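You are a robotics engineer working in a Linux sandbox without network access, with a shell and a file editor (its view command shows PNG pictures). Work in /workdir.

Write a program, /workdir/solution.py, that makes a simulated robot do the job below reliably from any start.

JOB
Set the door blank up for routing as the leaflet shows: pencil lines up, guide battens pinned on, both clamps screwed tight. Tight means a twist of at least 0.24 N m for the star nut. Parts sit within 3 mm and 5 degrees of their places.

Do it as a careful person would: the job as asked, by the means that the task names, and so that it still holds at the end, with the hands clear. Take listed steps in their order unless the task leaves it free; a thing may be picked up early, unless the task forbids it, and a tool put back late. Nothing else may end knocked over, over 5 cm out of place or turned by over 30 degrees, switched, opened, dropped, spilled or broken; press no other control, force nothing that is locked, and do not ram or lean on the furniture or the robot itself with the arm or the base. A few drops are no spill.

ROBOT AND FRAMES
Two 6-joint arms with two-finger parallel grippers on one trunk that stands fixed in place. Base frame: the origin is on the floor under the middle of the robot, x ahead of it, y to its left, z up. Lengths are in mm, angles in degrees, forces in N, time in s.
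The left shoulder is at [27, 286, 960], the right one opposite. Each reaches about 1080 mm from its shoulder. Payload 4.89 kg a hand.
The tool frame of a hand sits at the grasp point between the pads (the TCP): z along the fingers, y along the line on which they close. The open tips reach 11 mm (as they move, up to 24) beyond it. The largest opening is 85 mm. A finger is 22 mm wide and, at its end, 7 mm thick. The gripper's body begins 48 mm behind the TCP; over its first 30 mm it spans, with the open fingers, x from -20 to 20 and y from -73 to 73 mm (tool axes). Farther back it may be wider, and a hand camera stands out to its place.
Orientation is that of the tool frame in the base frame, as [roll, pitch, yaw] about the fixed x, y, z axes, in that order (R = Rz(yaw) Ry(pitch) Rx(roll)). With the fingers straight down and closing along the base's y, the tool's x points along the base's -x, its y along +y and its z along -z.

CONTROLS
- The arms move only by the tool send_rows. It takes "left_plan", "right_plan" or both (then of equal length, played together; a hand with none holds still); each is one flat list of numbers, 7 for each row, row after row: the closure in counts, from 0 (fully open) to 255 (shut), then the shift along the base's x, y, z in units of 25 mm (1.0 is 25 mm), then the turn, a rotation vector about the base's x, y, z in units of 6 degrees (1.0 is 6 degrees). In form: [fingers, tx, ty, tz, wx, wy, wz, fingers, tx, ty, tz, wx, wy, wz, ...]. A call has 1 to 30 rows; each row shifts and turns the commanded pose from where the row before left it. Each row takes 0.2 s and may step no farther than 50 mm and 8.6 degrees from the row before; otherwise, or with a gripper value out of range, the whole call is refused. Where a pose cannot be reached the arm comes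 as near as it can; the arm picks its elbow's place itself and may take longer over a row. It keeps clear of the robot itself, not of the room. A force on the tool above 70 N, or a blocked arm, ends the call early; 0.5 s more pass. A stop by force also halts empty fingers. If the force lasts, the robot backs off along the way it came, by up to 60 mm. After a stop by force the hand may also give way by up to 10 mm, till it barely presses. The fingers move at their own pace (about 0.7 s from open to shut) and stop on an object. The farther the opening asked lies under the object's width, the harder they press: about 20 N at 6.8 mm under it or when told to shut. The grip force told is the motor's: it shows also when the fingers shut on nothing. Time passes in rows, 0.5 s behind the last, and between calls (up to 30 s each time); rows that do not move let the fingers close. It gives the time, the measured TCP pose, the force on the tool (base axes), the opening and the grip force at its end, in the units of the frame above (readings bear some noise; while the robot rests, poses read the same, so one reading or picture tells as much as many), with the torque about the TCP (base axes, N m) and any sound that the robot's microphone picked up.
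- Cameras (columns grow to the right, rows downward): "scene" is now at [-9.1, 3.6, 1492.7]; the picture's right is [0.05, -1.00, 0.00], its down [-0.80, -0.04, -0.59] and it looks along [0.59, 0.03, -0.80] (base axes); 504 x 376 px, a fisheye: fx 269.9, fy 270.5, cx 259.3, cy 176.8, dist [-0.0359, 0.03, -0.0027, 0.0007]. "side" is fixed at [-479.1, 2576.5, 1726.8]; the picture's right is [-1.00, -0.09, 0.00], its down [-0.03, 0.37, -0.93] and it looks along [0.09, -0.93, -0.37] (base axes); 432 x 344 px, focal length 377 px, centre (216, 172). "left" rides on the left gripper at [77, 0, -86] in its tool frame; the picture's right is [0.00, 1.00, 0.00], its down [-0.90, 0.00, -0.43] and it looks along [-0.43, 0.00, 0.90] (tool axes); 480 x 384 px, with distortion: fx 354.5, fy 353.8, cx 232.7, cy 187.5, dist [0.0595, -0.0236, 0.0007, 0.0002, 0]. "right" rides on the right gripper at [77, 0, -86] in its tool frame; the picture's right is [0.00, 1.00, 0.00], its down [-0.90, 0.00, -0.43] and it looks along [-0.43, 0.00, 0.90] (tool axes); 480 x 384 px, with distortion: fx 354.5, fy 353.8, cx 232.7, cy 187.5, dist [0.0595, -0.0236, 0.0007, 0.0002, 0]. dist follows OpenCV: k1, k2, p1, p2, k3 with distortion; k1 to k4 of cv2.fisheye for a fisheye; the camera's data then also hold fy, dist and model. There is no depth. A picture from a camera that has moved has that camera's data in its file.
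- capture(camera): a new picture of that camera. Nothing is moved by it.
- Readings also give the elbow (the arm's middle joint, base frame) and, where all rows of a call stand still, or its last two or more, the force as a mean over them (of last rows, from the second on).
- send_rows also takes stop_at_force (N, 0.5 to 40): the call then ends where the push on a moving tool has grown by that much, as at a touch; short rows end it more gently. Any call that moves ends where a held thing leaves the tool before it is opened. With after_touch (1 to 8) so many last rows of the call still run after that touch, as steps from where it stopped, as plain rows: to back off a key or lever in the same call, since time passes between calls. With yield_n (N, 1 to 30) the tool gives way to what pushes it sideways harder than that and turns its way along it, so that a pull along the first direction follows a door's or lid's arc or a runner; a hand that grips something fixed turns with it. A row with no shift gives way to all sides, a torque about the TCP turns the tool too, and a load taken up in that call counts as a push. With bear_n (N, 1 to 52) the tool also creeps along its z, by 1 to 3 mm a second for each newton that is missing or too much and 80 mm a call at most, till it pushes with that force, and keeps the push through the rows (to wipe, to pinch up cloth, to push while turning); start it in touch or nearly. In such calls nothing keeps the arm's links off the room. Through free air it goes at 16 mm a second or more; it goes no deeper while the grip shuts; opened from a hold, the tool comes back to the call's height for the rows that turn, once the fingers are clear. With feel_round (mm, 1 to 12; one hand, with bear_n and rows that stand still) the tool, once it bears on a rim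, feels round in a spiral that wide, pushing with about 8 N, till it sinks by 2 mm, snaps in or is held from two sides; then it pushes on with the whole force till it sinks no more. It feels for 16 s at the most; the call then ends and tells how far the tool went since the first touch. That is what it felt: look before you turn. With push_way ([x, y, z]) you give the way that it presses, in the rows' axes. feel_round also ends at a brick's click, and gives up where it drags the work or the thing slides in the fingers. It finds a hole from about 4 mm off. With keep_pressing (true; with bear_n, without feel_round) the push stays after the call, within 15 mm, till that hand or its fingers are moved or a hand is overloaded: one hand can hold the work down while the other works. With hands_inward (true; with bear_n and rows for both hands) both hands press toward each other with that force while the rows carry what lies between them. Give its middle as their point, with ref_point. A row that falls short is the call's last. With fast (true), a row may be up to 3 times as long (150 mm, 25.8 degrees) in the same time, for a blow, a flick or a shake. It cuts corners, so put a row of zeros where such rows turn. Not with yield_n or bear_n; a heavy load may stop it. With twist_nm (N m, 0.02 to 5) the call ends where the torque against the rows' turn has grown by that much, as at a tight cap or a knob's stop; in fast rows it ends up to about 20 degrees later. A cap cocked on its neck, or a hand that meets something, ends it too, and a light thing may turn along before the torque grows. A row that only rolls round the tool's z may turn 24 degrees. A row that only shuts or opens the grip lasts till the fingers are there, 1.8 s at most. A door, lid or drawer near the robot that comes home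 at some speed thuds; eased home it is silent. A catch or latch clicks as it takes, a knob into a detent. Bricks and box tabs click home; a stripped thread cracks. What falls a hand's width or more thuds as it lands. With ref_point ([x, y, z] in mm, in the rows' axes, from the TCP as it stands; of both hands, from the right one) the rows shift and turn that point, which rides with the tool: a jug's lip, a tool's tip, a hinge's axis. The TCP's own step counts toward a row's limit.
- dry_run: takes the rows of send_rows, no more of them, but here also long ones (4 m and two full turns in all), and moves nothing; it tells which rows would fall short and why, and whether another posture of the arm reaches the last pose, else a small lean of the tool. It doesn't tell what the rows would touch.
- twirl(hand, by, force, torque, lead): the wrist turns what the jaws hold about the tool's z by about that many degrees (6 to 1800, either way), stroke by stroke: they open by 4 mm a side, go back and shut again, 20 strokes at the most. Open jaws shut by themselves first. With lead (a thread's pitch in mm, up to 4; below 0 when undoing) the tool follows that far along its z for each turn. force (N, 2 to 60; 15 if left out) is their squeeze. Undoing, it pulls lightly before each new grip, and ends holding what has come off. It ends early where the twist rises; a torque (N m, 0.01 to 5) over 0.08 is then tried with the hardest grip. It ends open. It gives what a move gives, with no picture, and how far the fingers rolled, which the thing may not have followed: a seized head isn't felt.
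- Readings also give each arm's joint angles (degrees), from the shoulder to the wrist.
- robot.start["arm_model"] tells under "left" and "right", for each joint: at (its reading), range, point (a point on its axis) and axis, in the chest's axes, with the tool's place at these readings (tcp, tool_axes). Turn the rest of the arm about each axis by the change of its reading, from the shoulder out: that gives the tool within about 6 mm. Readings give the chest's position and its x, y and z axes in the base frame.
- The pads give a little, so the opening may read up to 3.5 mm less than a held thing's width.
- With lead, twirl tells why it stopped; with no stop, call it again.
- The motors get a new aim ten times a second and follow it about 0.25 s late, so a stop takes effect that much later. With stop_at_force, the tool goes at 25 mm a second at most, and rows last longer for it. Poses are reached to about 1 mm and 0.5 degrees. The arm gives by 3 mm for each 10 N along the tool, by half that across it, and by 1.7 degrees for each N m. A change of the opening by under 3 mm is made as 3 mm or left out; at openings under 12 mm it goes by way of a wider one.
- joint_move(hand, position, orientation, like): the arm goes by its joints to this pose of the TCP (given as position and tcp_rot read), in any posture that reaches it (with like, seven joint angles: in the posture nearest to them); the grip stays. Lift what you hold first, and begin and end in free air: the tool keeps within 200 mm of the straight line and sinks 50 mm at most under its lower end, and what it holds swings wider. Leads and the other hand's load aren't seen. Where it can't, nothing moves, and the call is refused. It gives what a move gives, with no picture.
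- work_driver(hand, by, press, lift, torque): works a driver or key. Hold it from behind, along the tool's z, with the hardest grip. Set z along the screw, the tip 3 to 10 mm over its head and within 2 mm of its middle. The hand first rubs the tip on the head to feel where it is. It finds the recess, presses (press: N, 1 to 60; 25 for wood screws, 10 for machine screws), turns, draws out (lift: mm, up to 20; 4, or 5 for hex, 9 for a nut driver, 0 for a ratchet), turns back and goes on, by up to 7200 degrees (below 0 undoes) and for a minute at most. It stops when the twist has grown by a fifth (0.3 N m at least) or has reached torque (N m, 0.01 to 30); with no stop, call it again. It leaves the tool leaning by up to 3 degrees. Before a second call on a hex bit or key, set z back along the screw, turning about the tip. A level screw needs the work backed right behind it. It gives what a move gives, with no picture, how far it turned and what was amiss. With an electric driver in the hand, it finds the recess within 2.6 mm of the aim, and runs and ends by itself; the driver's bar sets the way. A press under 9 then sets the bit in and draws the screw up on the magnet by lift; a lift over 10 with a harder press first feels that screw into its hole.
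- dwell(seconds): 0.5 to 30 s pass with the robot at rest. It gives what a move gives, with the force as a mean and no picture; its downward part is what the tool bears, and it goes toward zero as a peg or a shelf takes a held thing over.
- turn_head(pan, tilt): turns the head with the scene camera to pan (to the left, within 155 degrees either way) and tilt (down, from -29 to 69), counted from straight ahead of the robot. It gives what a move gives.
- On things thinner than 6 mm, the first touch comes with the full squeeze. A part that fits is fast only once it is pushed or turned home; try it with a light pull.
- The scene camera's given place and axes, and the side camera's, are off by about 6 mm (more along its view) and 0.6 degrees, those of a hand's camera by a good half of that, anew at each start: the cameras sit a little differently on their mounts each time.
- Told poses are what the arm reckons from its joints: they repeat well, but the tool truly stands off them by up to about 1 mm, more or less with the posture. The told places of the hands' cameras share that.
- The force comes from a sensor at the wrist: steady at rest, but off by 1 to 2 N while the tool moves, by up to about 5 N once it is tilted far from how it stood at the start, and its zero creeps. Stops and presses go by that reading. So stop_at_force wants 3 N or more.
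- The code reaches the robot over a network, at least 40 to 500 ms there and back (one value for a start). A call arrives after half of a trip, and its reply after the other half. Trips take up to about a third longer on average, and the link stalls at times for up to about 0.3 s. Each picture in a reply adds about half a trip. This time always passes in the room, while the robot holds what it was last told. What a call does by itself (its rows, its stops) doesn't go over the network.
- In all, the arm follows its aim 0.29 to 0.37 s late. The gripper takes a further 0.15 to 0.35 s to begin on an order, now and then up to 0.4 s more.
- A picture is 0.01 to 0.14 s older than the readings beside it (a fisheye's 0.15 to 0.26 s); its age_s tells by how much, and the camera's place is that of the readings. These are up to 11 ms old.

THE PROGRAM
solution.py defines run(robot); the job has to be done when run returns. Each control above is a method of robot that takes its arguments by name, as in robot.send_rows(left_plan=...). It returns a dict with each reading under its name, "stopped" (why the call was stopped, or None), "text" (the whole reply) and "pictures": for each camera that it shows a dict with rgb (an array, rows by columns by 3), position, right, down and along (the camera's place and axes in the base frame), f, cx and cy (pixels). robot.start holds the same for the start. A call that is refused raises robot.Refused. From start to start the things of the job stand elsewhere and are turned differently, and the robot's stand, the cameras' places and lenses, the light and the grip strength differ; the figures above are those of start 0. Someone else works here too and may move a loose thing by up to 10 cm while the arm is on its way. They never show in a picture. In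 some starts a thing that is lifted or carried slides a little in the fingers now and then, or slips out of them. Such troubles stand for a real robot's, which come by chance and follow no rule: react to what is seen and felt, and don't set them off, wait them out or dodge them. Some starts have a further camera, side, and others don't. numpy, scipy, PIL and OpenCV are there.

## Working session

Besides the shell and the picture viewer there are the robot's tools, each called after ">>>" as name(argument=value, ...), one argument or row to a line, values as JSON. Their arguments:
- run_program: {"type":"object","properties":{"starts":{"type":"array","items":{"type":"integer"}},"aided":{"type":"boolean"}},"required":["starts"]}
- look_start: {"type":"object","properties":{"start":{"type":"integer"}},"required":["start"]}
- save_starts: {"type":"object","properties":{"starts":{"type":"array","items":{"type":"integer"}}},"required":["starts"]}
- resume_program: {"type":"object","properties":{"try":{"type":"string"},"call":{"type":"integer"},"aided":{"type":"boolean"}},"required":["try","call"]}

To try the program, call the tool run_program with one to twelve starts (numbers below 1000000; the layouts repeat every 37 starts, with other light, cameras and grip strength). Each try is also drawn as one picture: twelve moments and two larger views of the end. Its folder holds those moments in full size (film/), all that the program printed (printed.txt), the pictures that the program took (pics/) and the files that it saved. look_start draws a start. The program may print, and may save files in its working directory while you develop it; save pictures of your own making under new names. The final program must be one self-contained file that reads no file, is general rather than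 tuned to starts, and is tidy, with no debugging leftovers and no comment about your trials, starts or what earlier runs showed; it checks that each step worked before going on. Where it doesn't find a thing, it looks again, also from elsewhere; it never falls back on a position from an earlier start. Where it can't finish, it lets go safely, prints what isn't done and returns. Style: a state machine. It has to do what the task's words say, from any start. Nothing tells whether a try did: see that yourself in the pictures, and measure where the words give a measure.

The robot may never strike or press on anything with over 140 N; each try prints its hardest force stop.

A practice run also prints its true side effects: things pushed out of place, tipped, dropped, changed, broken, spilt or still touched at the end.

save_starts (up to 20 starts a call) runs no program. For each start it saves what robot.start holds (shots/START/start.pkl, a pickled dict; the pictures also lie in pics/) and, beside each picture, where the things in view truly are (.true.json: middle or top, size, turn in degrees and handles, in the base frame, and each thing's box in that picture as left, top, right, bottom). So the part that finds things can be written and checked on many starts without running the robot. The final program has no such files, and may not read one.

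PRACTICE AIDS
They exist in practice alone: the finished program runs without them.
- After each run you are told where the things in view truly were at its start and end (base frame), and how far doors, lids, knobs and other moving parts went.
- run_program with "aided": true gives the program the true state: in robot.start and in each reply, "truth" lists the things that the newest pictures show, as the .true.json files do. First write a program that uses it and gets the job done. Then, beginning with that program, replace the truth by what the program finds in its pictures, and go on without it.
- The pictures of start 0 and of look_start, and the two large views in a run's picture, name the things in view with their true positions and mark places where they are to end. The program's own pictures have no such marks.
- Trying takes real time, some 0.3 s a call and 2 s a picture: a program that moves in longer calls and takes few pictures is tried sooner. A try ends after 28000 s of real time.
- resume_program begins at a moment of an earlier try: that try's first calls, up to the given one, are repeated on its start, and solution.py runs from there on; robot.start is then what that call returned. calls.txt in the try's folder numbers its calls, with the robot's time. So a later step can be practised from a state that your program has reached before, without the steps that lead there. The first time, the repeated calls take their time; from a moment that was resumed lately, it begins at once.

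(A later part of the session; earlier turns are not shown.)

View /workdir/v/a.png

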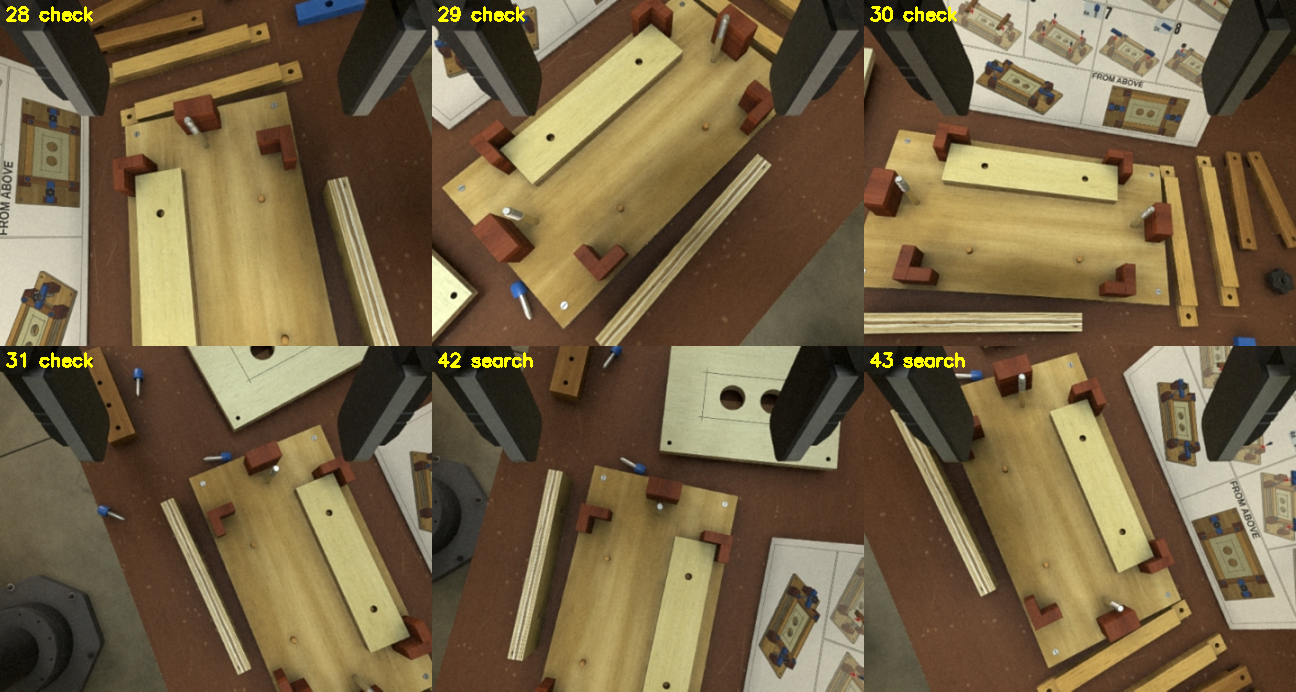

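```bash
cd /workdir && wc -l src/*.py && cat src/d_parts.py
```

```text
   178 src/a_core.py
    55 src/b_arm.py
   249 src/c_view.py
   185 src/d_parts.py
   164 src/e_bench.py
   418 src/f_find.py
   300 src/g_plan.py
   550 src/h_job.py
    70 src/x_exp.py
     1 src/y_resume.py
    21 src/z_drop.py
     2 src/z_survey.py
    15 src/z_try.py
  2208 total


# ---------------------------------------------------------------- the jig and its parts
# The jig's frame lies at the middle of its board's top, with the studs on its y axis.
# A part's frame lies at the middle of its underside, with x along its length; a pin's under its head.

BOARD = 15.0
SIGNS = (-1, 1)


def jig_shape():
    shape = Shape()
    shape.solid((-103.8, 103.8), (-194.8, 194.8), (-BOARD, 0))
    shape.outline(rectangle(103.8, 194.8), 0, 5.0)
    for b in SIGNS:
        for a in SIGNS:
            stop = (85.8, 120.8), (63.1, 120.8), (63.1, 133.8), (98.8, 133.8), (98.8, 98.1), (85.8, 98.1)
            shape.prism([(a * x, b * y) for x, y in stop], 41.5, 2.0)
            shape.solid((a * 63.1, a * 98.8), (b * 120.8, b * 133.8), (0, 41.5))
            shape.solid((a * 85.8, a * 98.8), (b * 98.1, b * 133.8), (0, 41.5))
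            shape.ring(a * 88.2, b * 180.1, 0, 3.5, 8)
            shape.rod(a * 57, b * 70, (0, 10), 4.0)
        shape.prism([(x, b * 175 + y) for x, y in rectangle(21.9, 10.8)], 45.8, 2.0)
        shape.solid((-21.9, 21.9), (b * 164.2, b * 185.8), (0, 45.8))
        shape.rod(0, b * 146, (0, 74), 3.95)
        shape.flank(0, b * 146, (48, 70), (3.95, 3.95))
        shape.ring(0, b * 146, 73.8, 3.15)
    return shape


def finger_shape(opening):
    """The sharp edges of the pads, in the tool's frame."""
    shape, tip = Shape(), tip_reach(opening) - 1.7
    for side in SIGNS:
        inner, outer = side * (opening / 2 - 0.5), side * (opening / 2 + 7.7)
        shape.line((9.64, inner, tip), (9.64, outer, tip), 0.8)
        shape.line((-6.6, inner, tip), (6.6, inner, tip), 0.7)
        shape.line((-9.64, inner, tip - 4), (-9.64, inner, tip - 25), 1.0)
        shape.line((9.64, outer, tip), (9.64, outer, tip - 5), 0.8)
    return shape


def slab(length, width, height, holes=(), radius=0.0):
    shape = Shape()
    shape.solid((-length / 2, length / 2), (-width / 2, width / 2), (0, height))
    shape.prism(rectangle(length / 2, width / 2), height, 3.0 if length > 100 else 2.0)
    for x, y in holes:
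        shape.ring(x, y, height, radius, 24)
    return shape


def door_shape():
    shape = slab(240, 170, 12, rectangle(108, 73), 3.1)
    for a in SIGNS:
        shape.ring(a * 28, 0, 12, 17.8, 60)
    return shape


def batten_shape(length, laps_low):
    """A batten with a half lap and a hole at each end."""
    shape, end, shoulder = Shape(), length / 2, length / 2 - 24.8
    shape.solid((-shoulder, shoulder), (-12, 12), (0, 16))
    shape.solid((-end, end), (-12, 12), (0, 8) if laps_low else (8, 16))
    shape.outline(rectangle(shoulder if laps_low else end, 12), 16, 3.0 if laps_low else 2.5)
    shape.outline(rectangle(end if laps_low else shoulder, 12), 0, 6.0)
    for a in SIGNS:
        shape.ring(a * (end - 12), 0, 8 if laps_low else 16, 3.6, 24)
        if laps_low:
            shape.outline([(a * (end - 12.4) + x, y) for x, y in rectangle(12.4, 12)], 8, 2.0)
    return shape


def edgewise_shape(length, lap_side):
    """A batten on its edge, with its underside toward -y."""
    shape, end, shoulder = Shape(), length / 2, length / 2 - 24.8
    shape.solid((-shoulder, shoulder), (-8, 8), (0, 24))
    shape.solid((-end, end), (0, 8 * lap_side), (0, 24))
    half = [(end, 8 * lap_side), (end, 0), (shoulder, 0), (shoulder, -8 * lap_side)]
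    shape.prism(half + [(-x, y) for x, y in half[::-1]], 24, 2.0)
    return shape


def rest_shape():
    shape = Shape()
    shape.solid((-77, 77), (-10, 10), (0, 14))
    for a in SIGNS:
        shape.solid((a * 77, a * 92), (-55, 55), (0, 22))
        shape.prism([(a * 84.5 + x, y) for x, y in rectangle(7.5, 55)], 22)
    return shape


def nut_shape(hub_up):
    shape, star = Shape(), (1, 10) if hub_up else (10, 19)
    shape.rod(0, 0, (0, 19), 9.0)
    shape.rod(0, 0, star, 14.0)
    for a in np.arange(6) * np.pi / 3:
        shape.rod(13.5 * np.cos(a), 13.5 * np.sin(a), star, 4.2)
    for z in (star[0] - 0.5, star[1] + 0.6):
        shape.ring(0, 0, z, 16.3 + 1.9 * np.cos(np.arange(72) * np.pi / 6), 72)
    for radius in (4.2, 9.0) if hub_up else ():
        shape.ring(0, 0, 20, radius, int(5 * radius))
    return shape


def pin_shape():
    shape = Shape()
    shape.rod(0, 0, (0, 12.5), 7.0)
    shape.rod(0, 0, (12.5, 14), 5.5)
    shape.rod(0, 0, (-21.5, 0), 3.0)
    shape.rod(0, 0, (-26, -21.5), 1.0)
    for zs, radii in (((0, 12.5), (7, 7)), ((-21.5, -0.5), (3, 3)), ((-26, -21.5), (1, 3))):
        shape.flank(0, 0, zs, radii)
    shape.ring(0, 0, 0, 7.0, 40)
    shape.ring(0, 0, 14, 5.5, 36)
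    shape.ring(0, 0, -26, 1.0, 10)
    return shape


class Kind:
    """A kind of thing: its size as it lies, its model, its colour and, for the job's parts, where they belong.

    A part that has fallen over counts as a kind of its own, one of the postures of the proper kind."""

    def __init__(self, name, size, shape, colour, count=1, seats=(), period=180, lying=Pose()):
        self.name, self.size, self.shape, self.colour = name, np.array(size, float), shape, colour
        self.count, self.seats, self.period, self.lying = count, list(seats), period, lying
        self.proper, self.postures, self.righted = self, [self], None
        self.rests = [flat(0, 0, 0, yaw) for yaw in {60: (0, 15, 30, 45), 180: (0,), 360: (0, 180)}[period]]
        self.corners = np.vstack(shape.hulls())
        self.skin = box_skin(*zip(self.corners.min(0), self.corners.max(0)), 12.0)
        tops = [box_skin(*zip(low[:2] + 4, high[:2] - 4), (high[2],) * 2, 5.0) for low, high in shape.boxes]
        _, (low, high), radius = max(shape.rods, key=lambda rod: rod[2], default=(0, (0, 0), 0))
        self.patch = np.vstack(tops or [box_skin(*[(-radius / 3, radius / 3)] * 2, (low + 4, high - 2), 2.0)])
        self.core = np.vstack([box_skin(*zip(hull.min(0) + 3.5, hull.max(0) - 3.5), 6.0) for hull in shape.hulls()[:2]])

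    def tipped(self, axis, degrees):
        """Its pose when it is turned so far and set down on the origin."""
        corners = self.corners @ turn(axis, degrees).T
        return Pose((*-corners[:, :2].mean(0), -corners[:, 2].min()), turn(axis, degrees))

    def add_posture(self, size, shape, period, righting):
        """A way to lie from which it has to be turned about an axis by so many degrees."""
        kind = Kind(self.name, size, shape, self.colour, self.count, period=period)
        kind.proper, kind.righted = self, kind.tipped(*righting)
        self.postures.append(kind)


JIG = Kind("jig", (207.6, 389.6, 0), jig_shape(), "wood")
STRIP = Kind("backing strip", (238, 56, 18), slab(238, 56, 18, [(-70, 0), (70, 0)], 4.75), "wood", 2,
             [flat(x, 0, 0, 90) for x in (57, -57)])
DOOR = Kind("door blank", (240, 170, 12), door_shape(), "wood", 1, [flat(0, 0, 18, 90)])
LONG = Kind("long batten", (240, 24, 16), batten_shape(240, True), "wood", 2, [flat(x, 0, 30, 90) for x in (73, -73)])
SHORT = Kind("short batten", (170, 24, 16), batten_shape(170, False), "wood", 2, [flat(0, y, 30) for y in (108, -108)])
PIN = Kind("guide pin", (40, 14, 14), pin_shape(), "blue", 4, [flat(x, y, 46) for x in (73, -73) for y in (-108, 108)],
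           period=360, lying=Pose((0, 0, 7), turn("y", 90)))
BAR = Kind("clamp bar", (80, 24, 12), slab(80, 24, 12, [(0, 0)], 4.75), "blue", 2, [flat(0, y, 46, 90) for y in (146, -146)])
NUT = Kind("star nut", (34, 34, 20), nut_shape(False), "dark", 2, [flat(0, y, 58) for y in (146, -146)], period=60)
BLOCK = Kind("pin block", (140, 40, 22), slab(140, 40, 22), "wood")
REST = Kind("door rest", (184, 110, 22), rest_shape(), "wood")
ORDER = (STRIP, DOOR, LONG, SHORT, PIN, BAR, NUT)

LONG.add_posture((240, 24, 16), batten_shape(240, False), 180, ("y", 180))
LONG.add_posture((240, 16, 24), edgewise_shape(240, -1), 360, ("x", 45))
SHORT.add_posture((170, 24, 16), batten_shape(170, True), 180, ("y", 180))
SHORT.add_posture((170, 16, 24), edgewise_shape(170, 1), 360, ("x", 45))
BAR.add_posture((80, 12, 24), slab(80, 12, 24), 180, ("x", 42))
NUT.add_posture((34, 34, 20), nut_shape(True), 60, ("y", -107))
NUT.rests += [flat(0, 0, 0, yaw) * NUT.tipped("y", 47) * spin for yaw in range(0, 360, 20) for spin in NUT.rests]


class Thing:
    """A thing on the bench. Support tells how well pictures match it; seat is its place in the jig, once it is there."""

    def __init__(self, kind, pose, support=0.0):
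        self.kind, self.pose, self.support, self.seat = kind, pose, support, None

    def doubted(self, amount):
        return Thing(self.kind, self.pose, self.support - amount)

    @property
    def model(self):
        return self.kind.shape, self.pose

    def __repr__(self):
        return "%s at %s" % (self.kind.name, self.pose)
```

```bash
cd /workdir && cat src/h_job.py | head -420
```

```text
# ---------------------------------------------------------------- the job

USUAL_TABLE_HEIGHT = 740.0
PARKED = {"left": hand_pose((440, 460, 1220)), "right": hand_pose((440, -370, 1220))}
SURVEY = {"right": ((700, -440), (930, -440), (930, -150), (700, -150)),
          "left": ((700, 440), (930, 440), (930, 150), (700, 150))}
CAUGHT = {STRIP: 6.0, DOOR: 8.0, LONG: 7.0, SHORT: 4.5, PIN: 8.0, BAR: 5.0, NUT: 8.0}
PRESS_DOWN = [0.0, 0.0, -1.0]
ASIDE = defaultdict(lambda: 2.9, {LONG: 1.9})
PROUD = defaultdict(lambda: 5.0, {SHORT: 4.5, PIN: 3.5, NUT: 2.8})
FOUND = defaultdict(lambda: 0.8, {PIN: 0.53})
TRIES_PER_PART = 30
PITCH, TIGHTENING_TORQUE = 1.25, 0.35


def misfit(kind, pose, place):
    """How far a part stands aside from a place, and how far over it, at the most."""
    points = np.array([(0, 0, -10), (0, 0, 14)]) if kind in (PIN, NUT) else kind.skin[kind.skin[:, 2] == 0]
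    misses = [place.local(variant(points)) - points for variant in variants(kind, pose)]
    return min((norm(miss[:, :2]).max(), miss[:, 2].max()) for miss in misses)


class Setback(Exception):
    """A step has failed; the job goes on from a fresh plan."""


class Job:
    """A state machine: each state is a method that returns the next one."""

    def __init__(self, robot):
        self.robot = robot
        self.arms = {hand: Arm(robot, hand) for hand in HANDS}
        self.arm = self.arms["right"]
        links, hand = posture("right", self.arm.pose)[2], self.arm.pose(ANY_OPENING)
        self.bench = Bench(USUAL_TABLE_HEIGHT, min(links[:, 1].min() - LINK_RADIUS - 1, hand[:, 1].min() - 13))
        self.jigs = {}
        self.move = self.held = None
        self.tight = False
        self.tries, self.trouble = 0, "too many tries"

    def run(self, state):
        endings = {self.give_up: self.park, self.park: self.report, self.report: None}
        while state:
            note(state.__name__)
            try:
                state = state()
            except (Setback, self.robot.Refused, ValueError, cv2.error) as why:
                note("SETBACK", why, "" if isinstance(why, Setback) else traceback.format_exc()[-700:])
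                self.tries, self.trouble = self.tries + 1, why
                state = endings.get(state, self.recover)
            if state and state not in endings and self.tries > TRIES_PER_PART:
                state = self.give_up

    # -------- moving and looking

    def use(self, hand):
        """Makes this the working arm, after parking the other."""
        for other in self.arms.values():
            parked = PARKED[other.hand].moved((0, max(0.0, self.bench.wall + 235 - PARKED[other.hand].p[1]), 0))
            if other.hand != hand and norm(other.pose.p - parked.p) > 30:
                self.arm = other
                if not self.travel(parked):
                    raise Setback("there was no way to park the %s arm" % other.hand)
        self.arm = self.arms[hand]
        self.bench.jig = self.jigs.get(hand, self.bench.jig)

    def travel(self, goal, opening=None):
        """Takes the working hand, with what it holds, to the goal by a free way; tells whether there was one."""
        arm, bench, carrying = self.arm, self.bench, self.held is not None
        if opening is not None and opening < arm.opening - 3:
            arm.grip(opening)
        skin = ANY_OPENING if (opening or 0) > arm.opening + 3 else np.vstack(hand_skin(round(arm.opening)))
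        if carrying:
            bench, skin = bench.without(self.move.thing), np.vstack([skin, self.held(self.move.thing.kind.skin)])
        relief = Relief(bench)
        way = relief.route(arm.hand, arm.pose, goal, skin)
        if way is None:
            note("no way", arm.pose, goal)
            return False
        arm.asked = arm.asked if opening is None else opening
        rows = relief.low_rows(arm.hand, way, skin) if carrying else rows_along(arm.hand, way, 48.0)
        if not arm.send(rows + [goal]):
            note(arm.reply["stopped"], off(arm.pose, goal), [l for l in arm.reply["text"].split("\n") if "out of reach" in l])
            raise Setback("the %s arm was stopped on its way" % arm.hand)
        if carrying:
            self.keep_hold()
        return True

    def withdraw(self):
        """Raises the hand until it could open wide."""
        arm, relief = self.arm, Relief(self.bench)
        way = [arm.pose]
        while len(way) < 8 and (len(way) < 3 or relief.gap(way[-1](ANY_OPENING), 8) < 9):
            way.append(way[-1].raised(20))
        arm.go(way[2], drawn_in(arm.hand, way[-1]))

    def look_at(self, target, distance, **choice):
        """A view of the target by the working hand, as a list: empty where it finds no place to look from."""
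        for tool in itertools.islice(vantages(self.arm.hand, Relief(self.bench), np.array(target, float), distance, **choice), 6):
            if self.travel(tool, 85.0):
                return [self.arm.look()]
        return []

    def look_round(self, target, distance):
        """Two views of the target from places apart."""
        yaw, aside = 0.5 * stance(self.arm.pose)[0], 0.2 * distance * turn("z", 135 + 70 * self.tries)[:, 0]
        return [view for side in SIGNS for view in self.look_at(target + side * aside, distance, yaw=yaw)]

    def scan(self):
        """Views of the whole table, from a little elsewhere after each setback."""
        views, shift = [], 45 * turn("z", 100 * self.tries)[:, 0] * bool(self.tries)
        for hand in ("right", "left"):
            self.use(hand)
            for x, y in SURVEY[hand]:
                views += self.look_at(shift + (x, y, self.bench.table), 400.0)
            if not any(view.hand == hand for view in views):
                raise Setback("the %s hand found no place to look from" % hand)
        return views

    # -------- getting to know the bench

    def find_wall(self):
        """The table's right edge tells how far the right arm may go."""
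        self.use("right")
        views = self.look_at((780, -520, self.bench.table), 480.0)
        edge = views and table_edge(views, self.bench.table, 1)
        if edge:
            self.bench.wall = min(self.bench.wall, edge - 10)
        return self.survey

    def survey(self):
        """Finds the jig, learns from it how each hand's camera sits, and maps the table."""
        bench, views, jigs = self.bench, self.scan(), {}
        bench.jig = find_jig(views, bench.table)
        if bench.jig is None:
            raise Setback("the jig was not found")
        for hand, side in (("left", 1), ("right", -1)):
            self.use(hand)
            own = [view for view in views if view.hand == hand]
            for yaw in (70, 0, -75):
                own += self.look_at(bench.jig((-20, side * 50, 15)), 300.0, yaw=side * yaw, yaws=(0, 10, -10))
            self.arm.mount, jigs[hand], support = calibrate(own, bench.jig)
            note(hand, self.arm.mount.p - MOUNT.p, jigs[hand], support)
            if support < 0.7:
                raise Setback("the jig's edges don't match in the %s hand's pictures" % hand)
        bench.jig, bench.table = jigs["right"], np.mean([jig.p[2] for jig in jigs.values()]) - BOARD
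        wall, bench.front = (table_edge(views, bench.table, axis) for axis in (1, 0))
        if wall is None or bench.front is None:
            raise Setback("the table's edges were not found")
        bench.wall, self.jigs = wall - 15, jigs
        self.take_stock(views)
        return self.choose

    def take_stock(self, views):
        for kinds in (FLAT_KINDS, (PIN,)):
            find_things(views, self.bench, kinds)
            map_clutter(views, self.bench)
        note(self.bench.table, self.bench.wall, self.bench.front, len(self.bench.things))

    def search(self):
        """Looks over the whole table again, and on the jig for the parts that are still missing."""
        bench, views = self.bench, self.scan()
        refresh(views, bench)
        self.take_stock(views)
        missing = [kind for kind in ORDER if bench.missing(kind) > 0]
        views = self.look_round(bench.jig((0, 0, 30)), 420.0) if missing else []
        for kind in missing if views else ():
            found = locate(kind.postures, views, bench, bench.jig, 150.0)
            bench.things += [thing for thing in found[:1] if thing.support > FOUND[kind] - 0.08]
        kind = self.next_seat()[0]
        if not bench.loose(kind):
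            self.tries += 6
            raise Setback("a %s was not found" % kind.name)
        return self.choose

    # -------- taking a part

    def next_seat(self, kinds=ORDER):
        filled = [thing.seat for thing in self.bench.things]
        return next(((kind, seat) for kind in kinds for seat in kind.seats if seat not in filled), (None, None))

    def plan(self, things):
        """Plans a move for one of these things; where there is none, they have to be looked for anew."""
        kind = things[0].kind.proper
        self.move = best_move(self.bench, things, self.next_seat([kind])[1], aside=kind is not self.next_seat()[0])
        if self.move is None:
            note("NO GRIP")
            self.bench.things = [thing for thing in self.bench.things if thing not in things]
            self.tries, self.trouble = self.tries + 3, "no grip was found for a " + kind.name
        return self.move is not None

    def choose(self):
        self.move, self.tight, self.tries = None, False, self.tries + 1
        kind, seat = self.next_seat()
        if kind is None:
            return self.park
        things = self.bench.over(kind, seat)[:1] or self.bench.loose(kind)
        if not things or not self.plan(things):
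            return self.search
        note(self.move.hand, self.move.thing, KNAME[self.move.thing.kind].count("*"), stance(self.move.tool), "cost %.1f" % self.move.cost, self.move.seat)
        return self.approach

    def approach(self):
        """Looks at the thing from above, and once more from just over the grip, as it may have been moved."""
        bench, thing = self.bench, self.move.thing
        self.use(self.move.hand)
        views = self.look_at(thing.pose.p, 170.0 + 0.55 * thing.kind.size[0], yaw=stance(self.move.tool)[0] * 0.6)
        count = len(bench.loose(thing.kind.proper))
        if views and thing in refresh(views, bench, thing):
            return self.check if len(bench.loose(thing.kind.proper)) < count else self.choose
        if not self.plan([thing]):
            return self.search
        move = self.move
        self.use(move.hand)
        if not self.travel(move.tool.raised(HOVER), move.opening):
            raise Setback("there was no way to the " + thing.kind.name)
        kind, before = thing.kind, move.tool
        if not refit(thing, [self.arm.look()], bench) or thing.kind is not kind or norm(move.tool.p - before.p) > 3:
            raise Setback("the %s has moved" % thing.kind.name)
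        note(thing, move.tool.p - before.p, stance(move.tool), move.opening)
        return self.grasp if move.grip.width else self.shove

    def shove(self):
        """Sets the shut fingertips down behind the thing and pushes it along."""
        move, arm = self.move, self.arm
        arm.go(move.tool.raised(20))
        arm.go(move.tool, step=5.0, stop_at_force=4.0)
        note("at", off(arm.pose, move.tool), arm.force)
        if arm.pose.p[2] > move.tool.p[2] + 1.5:
            raise Setback("the fingers did not get behind the " + move.thing.kind.name)
        start, (shift, _) = arm.pose, move.shoved(move.distance + Shove.GAP)
        went = arm.go(move.tool.moved(shift), step=5.0, stop_at_force=10.0)
        note("shoved", move.grip.family[1], move.grip.steer, move.distance, went, norm(arm.pose.p - start.p), arm.force)
        move.thing.pose = move.shoved(max(0.0, norm(arm.pose.p - start.p) - Shove.GAP))[1]
        self.bench.failed_grips[move.grip.family] += 1
        arm.go(arm.pose.moved(-3 * unit(shift)))
        self.withdraw()
        return self.choose

    def holding(self):
        width = self.move.grip.width
        return max(1.5, width - 4) < self.arm.opening < width + 4

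    def keep_hold(self):
        if not self.holding():
            raise Setback("the %s slipped out" % self.move.thing.kind.name)

    def grasp(self):
        move, arm = self.move, self.arm
        arm.go(move.tool.raised(24))
        if arm.go(move.tool, step=8.0, stop_at_force=5.0) or arm.pose.p[2] < move.tool.p[2] + 1.0:
            note("at", off(arm.pose, move.tool))
            miss = move.tool.local(arm.pose.p) * [1, 0, 1]
            arm.grip(max(0.0, move.grip.width - 10))
            note("width", arm.opening, arm.force)
            if self.holding():
                self.held = move.grip.pose.inv().moved(-miss)
                arm.go(arm.pose.raised(HOVER - 12), step=12.0)
                if move.thing.kind is DOOR and not self.bench.loose(REST):
                    self.bench.things.append(Thing(REST, move.thing.pose.at_height(self.bench.table)))
                self.keep_hold()
                return self.carry if move.seat else self.turn_over if move.way else self.lay_down
            arm.grip(move.opening)
        raise Setback("the grip on the %s missed" % move.thing.kind.name)

    def lay_down(self):
        """Lays the held thing on the place planned for it, else on any free one."""
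        move, arm, bench = self.move, self.arm, self.bench
        relief, kind = Relief(bench.without(move.thing)), move.thing.kind
        others = itertools.islice(free_places(relief, kind, arm.pose), 40)
        places = [move.target] * (move.seat is None) + [place for other in others for place in variants(kind, other)]
        for hold, place in itertools.product((self.held.inv(), move.grip.pose), places):
            goal = resting(bench, place * hold, move.grip)
            cost, opening = hold_cost(relief, arm.hand, goal, move.grip)
            if cost < 6 and self.travel(goal.raised(20)):
                arm.go(goal.raised(0.3), step=4.0, stop_at_force=4.0)
                move.thing.pose, self.held = place, None
                arm.grip(opening)
                self.withdraw()
                return self.inspect if move.seat else self.choose
        raise Setback("there was no place to lay the %s down" % kind.name)

    def turn_over(self):
        """Sets a part that had fallen over down again, turned back, and draws the fingers out from under it."""
        move, arm = self.move, self.arm
        if not self.travel(move.way[0]):
            raise Setback("there was no way to turn the %s over" % move.thing.kind.name)
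        went = arm.go(*move.way[1:], step=12.0, stop_at_force=15.0)
        note("turned", went, off(arm.pose, move.way[-1]), arm.force, arm.opening)
        move.thing.pose, self.held = move.target, None
        arm.grip(move.release)
        arm.go(arm.pose * Pose((0, 0, -25)), step=10.0)
        self.withdraw()
        return self.check

    # -------- putting a part into its seat

    def feel_load(self, view):
        """Measures how the thing sits between the pads."""
        thing, known = self.move.thing, view.tool * self.held
        pose, support = fit_in_hand(thing.kind, view, known, self.bench.without(thing).models())
        note("in hand", off(pose, known), "%.2f" % support)
        if support > 0.55:
            self.held = view.tool.inv() * pose

    def over_seat(self, inward, height, offset=(0, 0)):
        """The tool's pose that has the held part at a point of its way into the seat."""
        move = self.move
        toward = -np.sign(move.seat.p) * ((0, 1, 0) if move.thing.kind is SHORT else (1, 0, 0))
        return self.bench.jig * move.target.moved(inward * toward + (*offset, height)) * self.held.inv()

    def carry(self):
        kind = self.move.thing.kind
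        if kind is not PIN:
            self.feel_load(self.arm.look())
        inward, height = WAYS_IN[kind][0]
        if not self.travel(self.over_seat(inward, height + 4)):
            raise Setback("there was no way to the seat of the " + kind.name)
        return self.insert if kind is PIN else self.seat

    def sight_seat(self):
        """Measures the held part and the jig afresh from where the hand hovers."""
        move, arm, bench = self.move, self.arm, self.bench
        view = arm.look()
        self.feel_load(view)
        others = bench.without(move.thing).models()[1:] + [(move.thing.kind.shape, view.tool * self.held)]
        jig, support = fit_pose(JIG.shape, self.jigs[arm.hand], [view], (0.4, 0.4, 0.3, 0, 0, 0.1), others, 4.0)
        note("jig", off(jig, self.jigs[arm.hand]), "%.2f" % support)
        bench.jig = jig if support > 0.6 else self.jigs[arm.hand]
        relief, last = Relief(bench.without(move.thing)), self.over_seat(*WAYS_IN[move.thing.kind][-1])
        if not relief.reaches(arm.hand, last, 0.0) or not relief.room(last.raised(1.5), move.grip.width):
            raise Setback("the %s has slid too far in the fingers" % move.thing.kind.name)

    def feel_about(self, middle, radius):
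        """Bears lightly on a part that has caught and circles round the middle, so that it drops in."""
        z, rows = self.arm.pose.p[2], []
        for i in range(24):
            size, angle = radius * min(1.0, (i + 2) / 14, (23 - i) / 3), i * np.pi / 3.5
            swing = turn("z", 0.3 * size * np.sin(1.7 * angle))
            rows.append(Pose((*(middle.p[:2] + size * np.array([np.cos(angle), np.sin(angle)])), z), swing @ middle.R))
        self.arm.send(rows, bear_n=5.0, push_way=PRESS_DOWN)

    def lower(self, inward, height):
        """Takes the held part to the next point of its way in; tells whether it got there."""
        arm, goal = self.arm, self.over_seat(inward, height)
        if arm.pose.p[2] < goal.p[2] + 1.5:
            return arm.go(goal, step=3.0)
        for radius in (1.2, 2.2, None):
            went = arm.go(goal, step=2.0, stop_at_force=4.5)
            note("   ", height, went, off(arm.pose, goal), arm.force)
            self.keep_hold()
            if arm.pose.p[2] < goal.p[2] + 1.2:
                return True
            if radius is None or self.move.thing.kind is NUT:
                return False
            self.feel_about(goal, radius)
            note("felt", arm.reply["stopped"], off(arm.pose, goal), arm.force)

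    def is_down(self):
        """Whether all of the held part has come down to where it is to be let go."""
        self.keep_hold()
        move, view = self.move, self.arm.look()
        self.feel_load(view)
        kind = move.thing.kind
        place = (self.bench.jig * move.target).raised(WAYS_IN[kind][-1][1])
        miss = place.local(view.tool(self.held(kind.skin))) - kind.skin
        note("miss", miss.min(0), miss.max(0))
        return miss[:, 2].max() < CAUGHT[kind]

    def seat(self):
        kind, arm = self.move.thing.kind, self.arm
        (inward, height), *way = WAYS_IN[kind]
        for _ in range(3):
            self.sight_seat()
            arm.go(self.over_seat(inward, height - 2), step=6.0)
            if all(self.lower(*point) for point in way) and kind is SHORT:
                self.feel_about(self.over_seat(0.3, 0), 1.1)
            if self.is_down():
                return self.release
            note("CAUGHT")
            arm.go(arm.pose.at_height(self.over_seat(inward, height + 4).p[2]), self.over_seat(inward, height + 4), step=12.0)
            self.keep_hold()
        raise Setback("the %s would not go into its seat" % kind.name)

    def insert(self):
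        """Tries the pin's tip in its hole, then a little nearer and farther as the camera sees it."""
        arm = self.arm
        ahead = self.bench.jig.R.T @ unit(arm.pose.R[:, 2] * [1, 1, 0])
        for shift in (0, -2.5, 2.5, -5, 5):
            self.sight_seat()
            over, entered, deep = (self.over_seat(0, height, shift * ahead[:2]) for height in (28, 21, 11))
            arm.go(over, step=4.0)
            went = arm.go(entered, step=1.0, stop_at_force=3.5) and arm.go(deep, step=2.0, stop_at_force=6.0)
            note(shift, went, off(arm.pose, deep), arm.force)
            if self.is_down():
                return self.release
            note("CAUGHT")
            arm.go(arm.pose.at_height(over.p[2] + 7), step=8.0)
            self.keep_hold()
        raise Setback("a pin would not go into its hole")

    def release(self):
        move = self.move
        move.thing.pose, move.placed, self.held = self.bench.jig * move.target, True, None
        self.arm.grip(move.release)
        self.withdraw()
        return {PIN: self.push_home, NUT: self.screw}.get(move.thing.kind, self.check)

    def push_home(self):
        """Presses on the pin's head with the lower corner of the shut fingertips."""
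        move, arm = self.move, self.arm
        place = self.bench.jig * move.target
        home = Pose(place((0, 0, 14)), (place * move.grip.pose).R) * Pose((-11, 0, -tip_reach(0)))
        if not self.travel(home.raised(34), 0.0):
            raise Setback("there was no way to the pin's head")
        arm.go(home.raised(18))
        went = arm.go(home.raised(-4), step=2.0, stop_at_force=10.0)
        note("pushed", went, arm.pose.p - home.p, arm.force)
```

```bash
cd /workdir && sed -n 420,560p src/h_job.py; cat src/x_exp.py
```

```text
        note("pushed", went, arm.pose.p - home.p, arm.force)
        if arm.pose.p[2] > home.p[2] + 1.0:
            arm.send([arm.pose] * 10, bear_n=25.0, push_way=PRESS_DOWN)
            note("pushed harder", arm.pose.p - home.p, arm.force)
        self.withdraw()
        return self.check

    def screw(self):
        """Twirls the nut down its stud until the twist rises; one that has bound too high is first undone a little."""
        move, arm = self.move, self.arm
        home = self.bench.jig * move.target * move.grip.pose
        if not self.travel(home.raised(HOVER), move.release):
            raise Setback("there was no way to the nut")
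        arm.go(home.raised(24))
        for _ in range(6):
            arm.go(home.raised(np.clip(arm.pose.p[2] - home.p[2], 0, 7)), step=4.0, stop_at_force=5.0)
            by, lead = (-720, -PITCH) if self.tight else (1800, PITCH)
            arm.reply = self.robot.twirl(hand=arm.hand, by=by, force=15, torque=TIGHTENING_TORQUE, lead=lead)
            arm.asked = arm.opening
            note(arm.reply["stopped"], arm.pose.p - home.p)
            self.tight = by > 0 and "twist" in (arm.reply["stopped"] or "")
            if self.tight:
                break
        arm.grip(move.release)
        self.withdraw()
        return self.check

    # -------- checking

    def sight(self, thing, seat, views, spread=70.0):
        """A part as the views show it, about a seat or round where it was, and how far it is aside from and over the seat."""
        rest, kind, fits = self.bench.without(thing), thing.kind.proper, [Thing(thing.kind, thing.pose)]
        if seat:
            others = rest.models()
            jig, _ = fit_pose(JIG.shape, self.jigs[self.arm.hand], views, (0.6, 0.6, 0.4, 0, 0, 0.1), others[1:] + [thing.model], 4.0)
            starts = [flat(0, 0, z) * spin for z in ((0, 7, 13) if kind in (PIN, NUT) else (0,)) for spin in kind.rests[:4]]
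            freedom = (2, 2, 2, 1, 1, 8) if kind is NUT else (2, 2, 2, 0.7, 1.5, 1)
            fits += [Thing(kind, *fit_pose(kind.shape, jig * seat * start, views, freedom, others)) for start in starts]
        if views and not self.tight and ranked(fits)[0].support < 0.85:
            fits += locate([kind] if thing.seat else kind.postures, views, rest, thing.pose, spread)[:1]
        seen = ranked(fits)[0]
        note("SIGHT", kind.name, kind.postures.index(seen.kind), off(seen.pose, jig * seat) if seat else seen.pose, np.array([fit.support for fit in fits[1:]]))
        return (seen, *(misfit(kind, seen.pose, jig * seat) if seat and seen.kind is kind else (np.inf, np.inf)))

    def review(self, views):
        """Seated parts that have been knocked aside count as loose again, with those that lie on them."""
        bench = self.bench
        for thing in [t for t in bench.things if t.seat and t.kind in (LONG, SHORT, BAR) and t is not self.move.thing]:
            above = [t for t in bench.over(thing.kind, thing.seat) if t.seat] if thing.seat else ()
            if (thing.seat and not any(t.kind in (PIN, NUT) for t in above)
                    and colour_share(thing, views, bench.without(thing).models())[0] > 0.6):
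                seen, aside, _ = self.sight(thing, thing.seat, views)
                if seen.support > 0.75 and aside > ASIDE[thing.kind] and norm(seen.pose.p - thing.pose.p) > 1.5:
                    note("KNOCKED", aside)
                    thing.kind, thing.pose = seen.kind, seen.pose
                    for loosened in [thing] + above:
                        loosened.seat = None

    def inspect(self):
        self.review(self.look_round(self.bench.jig((0, 0, 30)), 380.0))
        return self.check

    def check(self):
        """Looks where the part has come to rest: in its seat, part way in, or somewhere about."""
        move, bench, thing, kind = self.move, self.bench, self.move.thing, self.move.thing.kind.proper
        seat = move.seat if move.seat and norm(thing.pose.p[:2] - (bench.jig * move.seat).p[:2]) < 60 else None
        sure, sightings = min(FOUND[kind], 0.65 if move.placed else 1.0), []
        for distance, spread in ((200.0 + 0.5 * kind.size[0], 70.0), (320.0 + 0.4 * kind.size[0], 110.0), (480.0, 150.0)):
            views = self.look_round(thing.pose.p, distance)
            sightings.append(self.sight(thing, seat, views, spread))
            seen, aside, over = max(sightings, key=lambda sighting: sighting[0].support)
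            if seen.support > sure:
                break
        bench.things = bench.without(thing).things
        if seen.support < sure - 0.08:
            raise Setback("the %s was not found again" % kind.name)
        thing.kind, thing.pose = seen.kind, seen.pose
        bench.things.append(thing)
        self.review(views)
        if aside < ASIDE[kind] and over < PROUD[kind] and (self.tight or kind is not NUT):
            thing.pose, thing.seat, self.tries = seen.pose if kind is NUT else bench.jig * seat, seat, 0
            bench.failed_grips.clear()
        elif aside < ASIDE[kind] and (kind is NUT or kind is PIN and bench.failed_grips[move.grip.family] < 2):
            self.tries += 5
            bench.failed_grips[move.grip.family] += 1
            return self.screw if kind is NUT else self.push_home
        return self.choose

    # -------- setbacks and the end

    def recover(self):
        if not self.jigs:
            self.tries += 6
            return self.survey
        if self.move:
            self.bench.failed_grips[self.move.grip.family] += 1
        if self.held is not None and self.holding():
            return self.lay_down
        fell, self.held = self.held and self.arm.pose * self.held, None
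        self.withdraw()
        if fell:
            note("FELL", fell)
            self.move.thing.pose = fell.at_height(min(fell.p[2], self.bench.table + 60))
        return self.check if fell else self.choose

    def give_up(self):
        """Sets down whatever is held where the hand is."""
        print("Gave up:", self.trouble)
        arm, held, self.held = self.arm, self.held, None
        if held is not None:
            arm.go(arm.pose.at_height(self.bench.table), step=4.0, stop_at_force=4.0)
            arm.grip(self.move.opening)
        self.withdraw()
        return self.park

    def park(self):
        self.use("left")
        self.use("right")
        return self.report

    def report(self):
        for kind in ORDER:
            missing = len(kind.seats) - sum(t.kind is kind and t.seat is not None for t in self.bench.things)
            if missing:
                print("Not done: %d x %s" % (missing, kind.name))
        return None


def run(robot):
    job = Job(robot)
    job.run(job.find_wall)


import pickle,time,traceback
SHOTS=[]; CALLS=[0]; LOG=[]
np.set_printoptions(precision=2,suppress=True,linewidth=170)
def _dev_look(self,tag=''):
    r=self.robot.capture(camera=self.hand); p=dict(r['pictures'][self.hand]); v=View(p,self)
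    p.update(tag=tag or STATE[0],cam=self.hand,tcp=(self.pose.p,self.pose.R),opening=self.opening,truth=r.get('truth'),mount=(self.mount.p,self.mount.R),job=snapshot(JOB[0])); del p['rgb']
    SHOTS.append(p); v.index=len(SHOTS)-1; v.truth=r.get('truth'); note('#%d'%v.index)
    return v
Arm.look=_dev_look
STATE=['']; JOB=[None]; SNAPS={}
KINDS={k.name+'*'*i:p for k in ORDER+(BLOCK,REST) for i,p in enumerate(k.postures)}; KNAME={p:n for n,p in KINDS.items()}
pk=lambda p: None if p is None else (p.p,p.R)
def snapshot(j):
    b=j.bench
    return dict(table=b.table,wall=b.wall,front=b.front,jig=pk(b.jig),jigs={h:pk(p) for h,p in j.jigs.items()},mounts={h:pk(a.mount) for h,a in j.arms.items()},held=pk(j.held),
      things=[(KNAME[t.kind],pk(t.pose),None if t.seat is None else t.kind.seats.index(t.seat)) for t in b.things],kind=j.move and KNAME[j.move.thing.kind])
def restore(j,d,maps):
    b=j.bench; b.table,b.wall,b.front,b.jig=d['table'],d['wall'],d['front'],Pose(*d['jig']); j.jigs={h:Pose(*p) for h,p in d['jigs'].items()}
    for h,a in j.arms.items(): a.mount=Pose(*d['mounts'][h])
    b.things=[]
    for n,p,s in d['things']:
        t=Thing(KINDS[n],Pose(*p)); t.seat=None if s is None else t.kind.seats[s]; b.things.append(t)
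    b.clutter,b.backdrop=maps[0].astype(np.float32),maps[1]
def note(*a):
    if len(a)==1 and hasattr(Job,str(a[0])):
        STATE[0]=a[0]
        if a[0]=='choose': SNAPS[CALLS[0]]=snapshot(JOB[0])
        LOG.append('\n[%s@%d]'%(a[0],CALLS[0]) if a[0]=='choose' else '[%s]'%a[0]); return
    LOG.append(' '.join('%.2f'%x if isinstance(x,float) else str(x) for x in a)+';')
def off(a,b): return '%s%s'%((a.p-b.p).round(1),to_rotvec(a.R@b.R.T).round(2))
class Counted:
    def __init__(s,r): s._r=r
    def __getattr__(s,n):
        f=getattr(s._r,n)
        if n in('start','Refused'): return f
        def g(**k): CALLS[0]+=1; return f(**k)
        return g
_init=Job.__init__
def _dev_init(self,robot): _init(self,robot); JOB[0]=self
Job.__init__=_dev_init
RESUME=[None]; SEATED=[None]; MORE=[1]
_choose=Job.choose
def choose(self):
    if SEATED[0] is not None and sum(t.seat is not None for t in self.bench.things)>=SEATED[0]+MORE[0]: return self.park
    return _choose(self)
Job.choose=choose
_jrun=Job.run
def _dev_run(self,state):
    if RESUME[0] is None: return _jrun(self,state)
    import zlib,base64
    call,d,maps=pickle.loads(zlib.decompress(base64.b85decode(RESUME[0][min(RESUME[0],key=lambda t:abs(t-self.robot.start['clock']))]))); restore(self,d,maps); CALLS[0]=call
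    r=self.robot.dwell(seconds=0.5)
    for a in self.arms.values(): a.reply=r; a.asked=a.opening
    self.arm=max(self.arms.values(),key=lambda a:norm(a.pose.p-PARKED[a.hand].p))
    SEATED[0]=sum(t.seat is not None for t in self.bench.things)
    _jrun(self,self.choose)
Job.run=_dev_run
_run=run
def run(robot):
    t0=time.time()
    try: _run(Counted(robot))
    except Exception: print(traceback.format_exc()[-900:])
    finally:
        b=JOB[0].bench; import zlib
        pickle.dump(SHOTS,open('shots.pkl','wb')); open('snaps.pkl','wb').write(zlib.compress(pickle.dumps((SNAPS,(b.clutter.astype(np.int16),b.backdrop)))))
        import re
        text=re.sub(r'\[ +','[',re.sub(r' +',' ',' '.join(LOG))); open('log.txt','w').write(text)
        print('seated',sum(t.seat is not None for t in b.things),'calls',CALLS[0],'real %.0f'%(time.time()-t0),[l[8:60] for l in LOG if l.startswith('SETBACK')][:8],'caught',sum(l.startswith('CAUGHT') for l in LOG))
```

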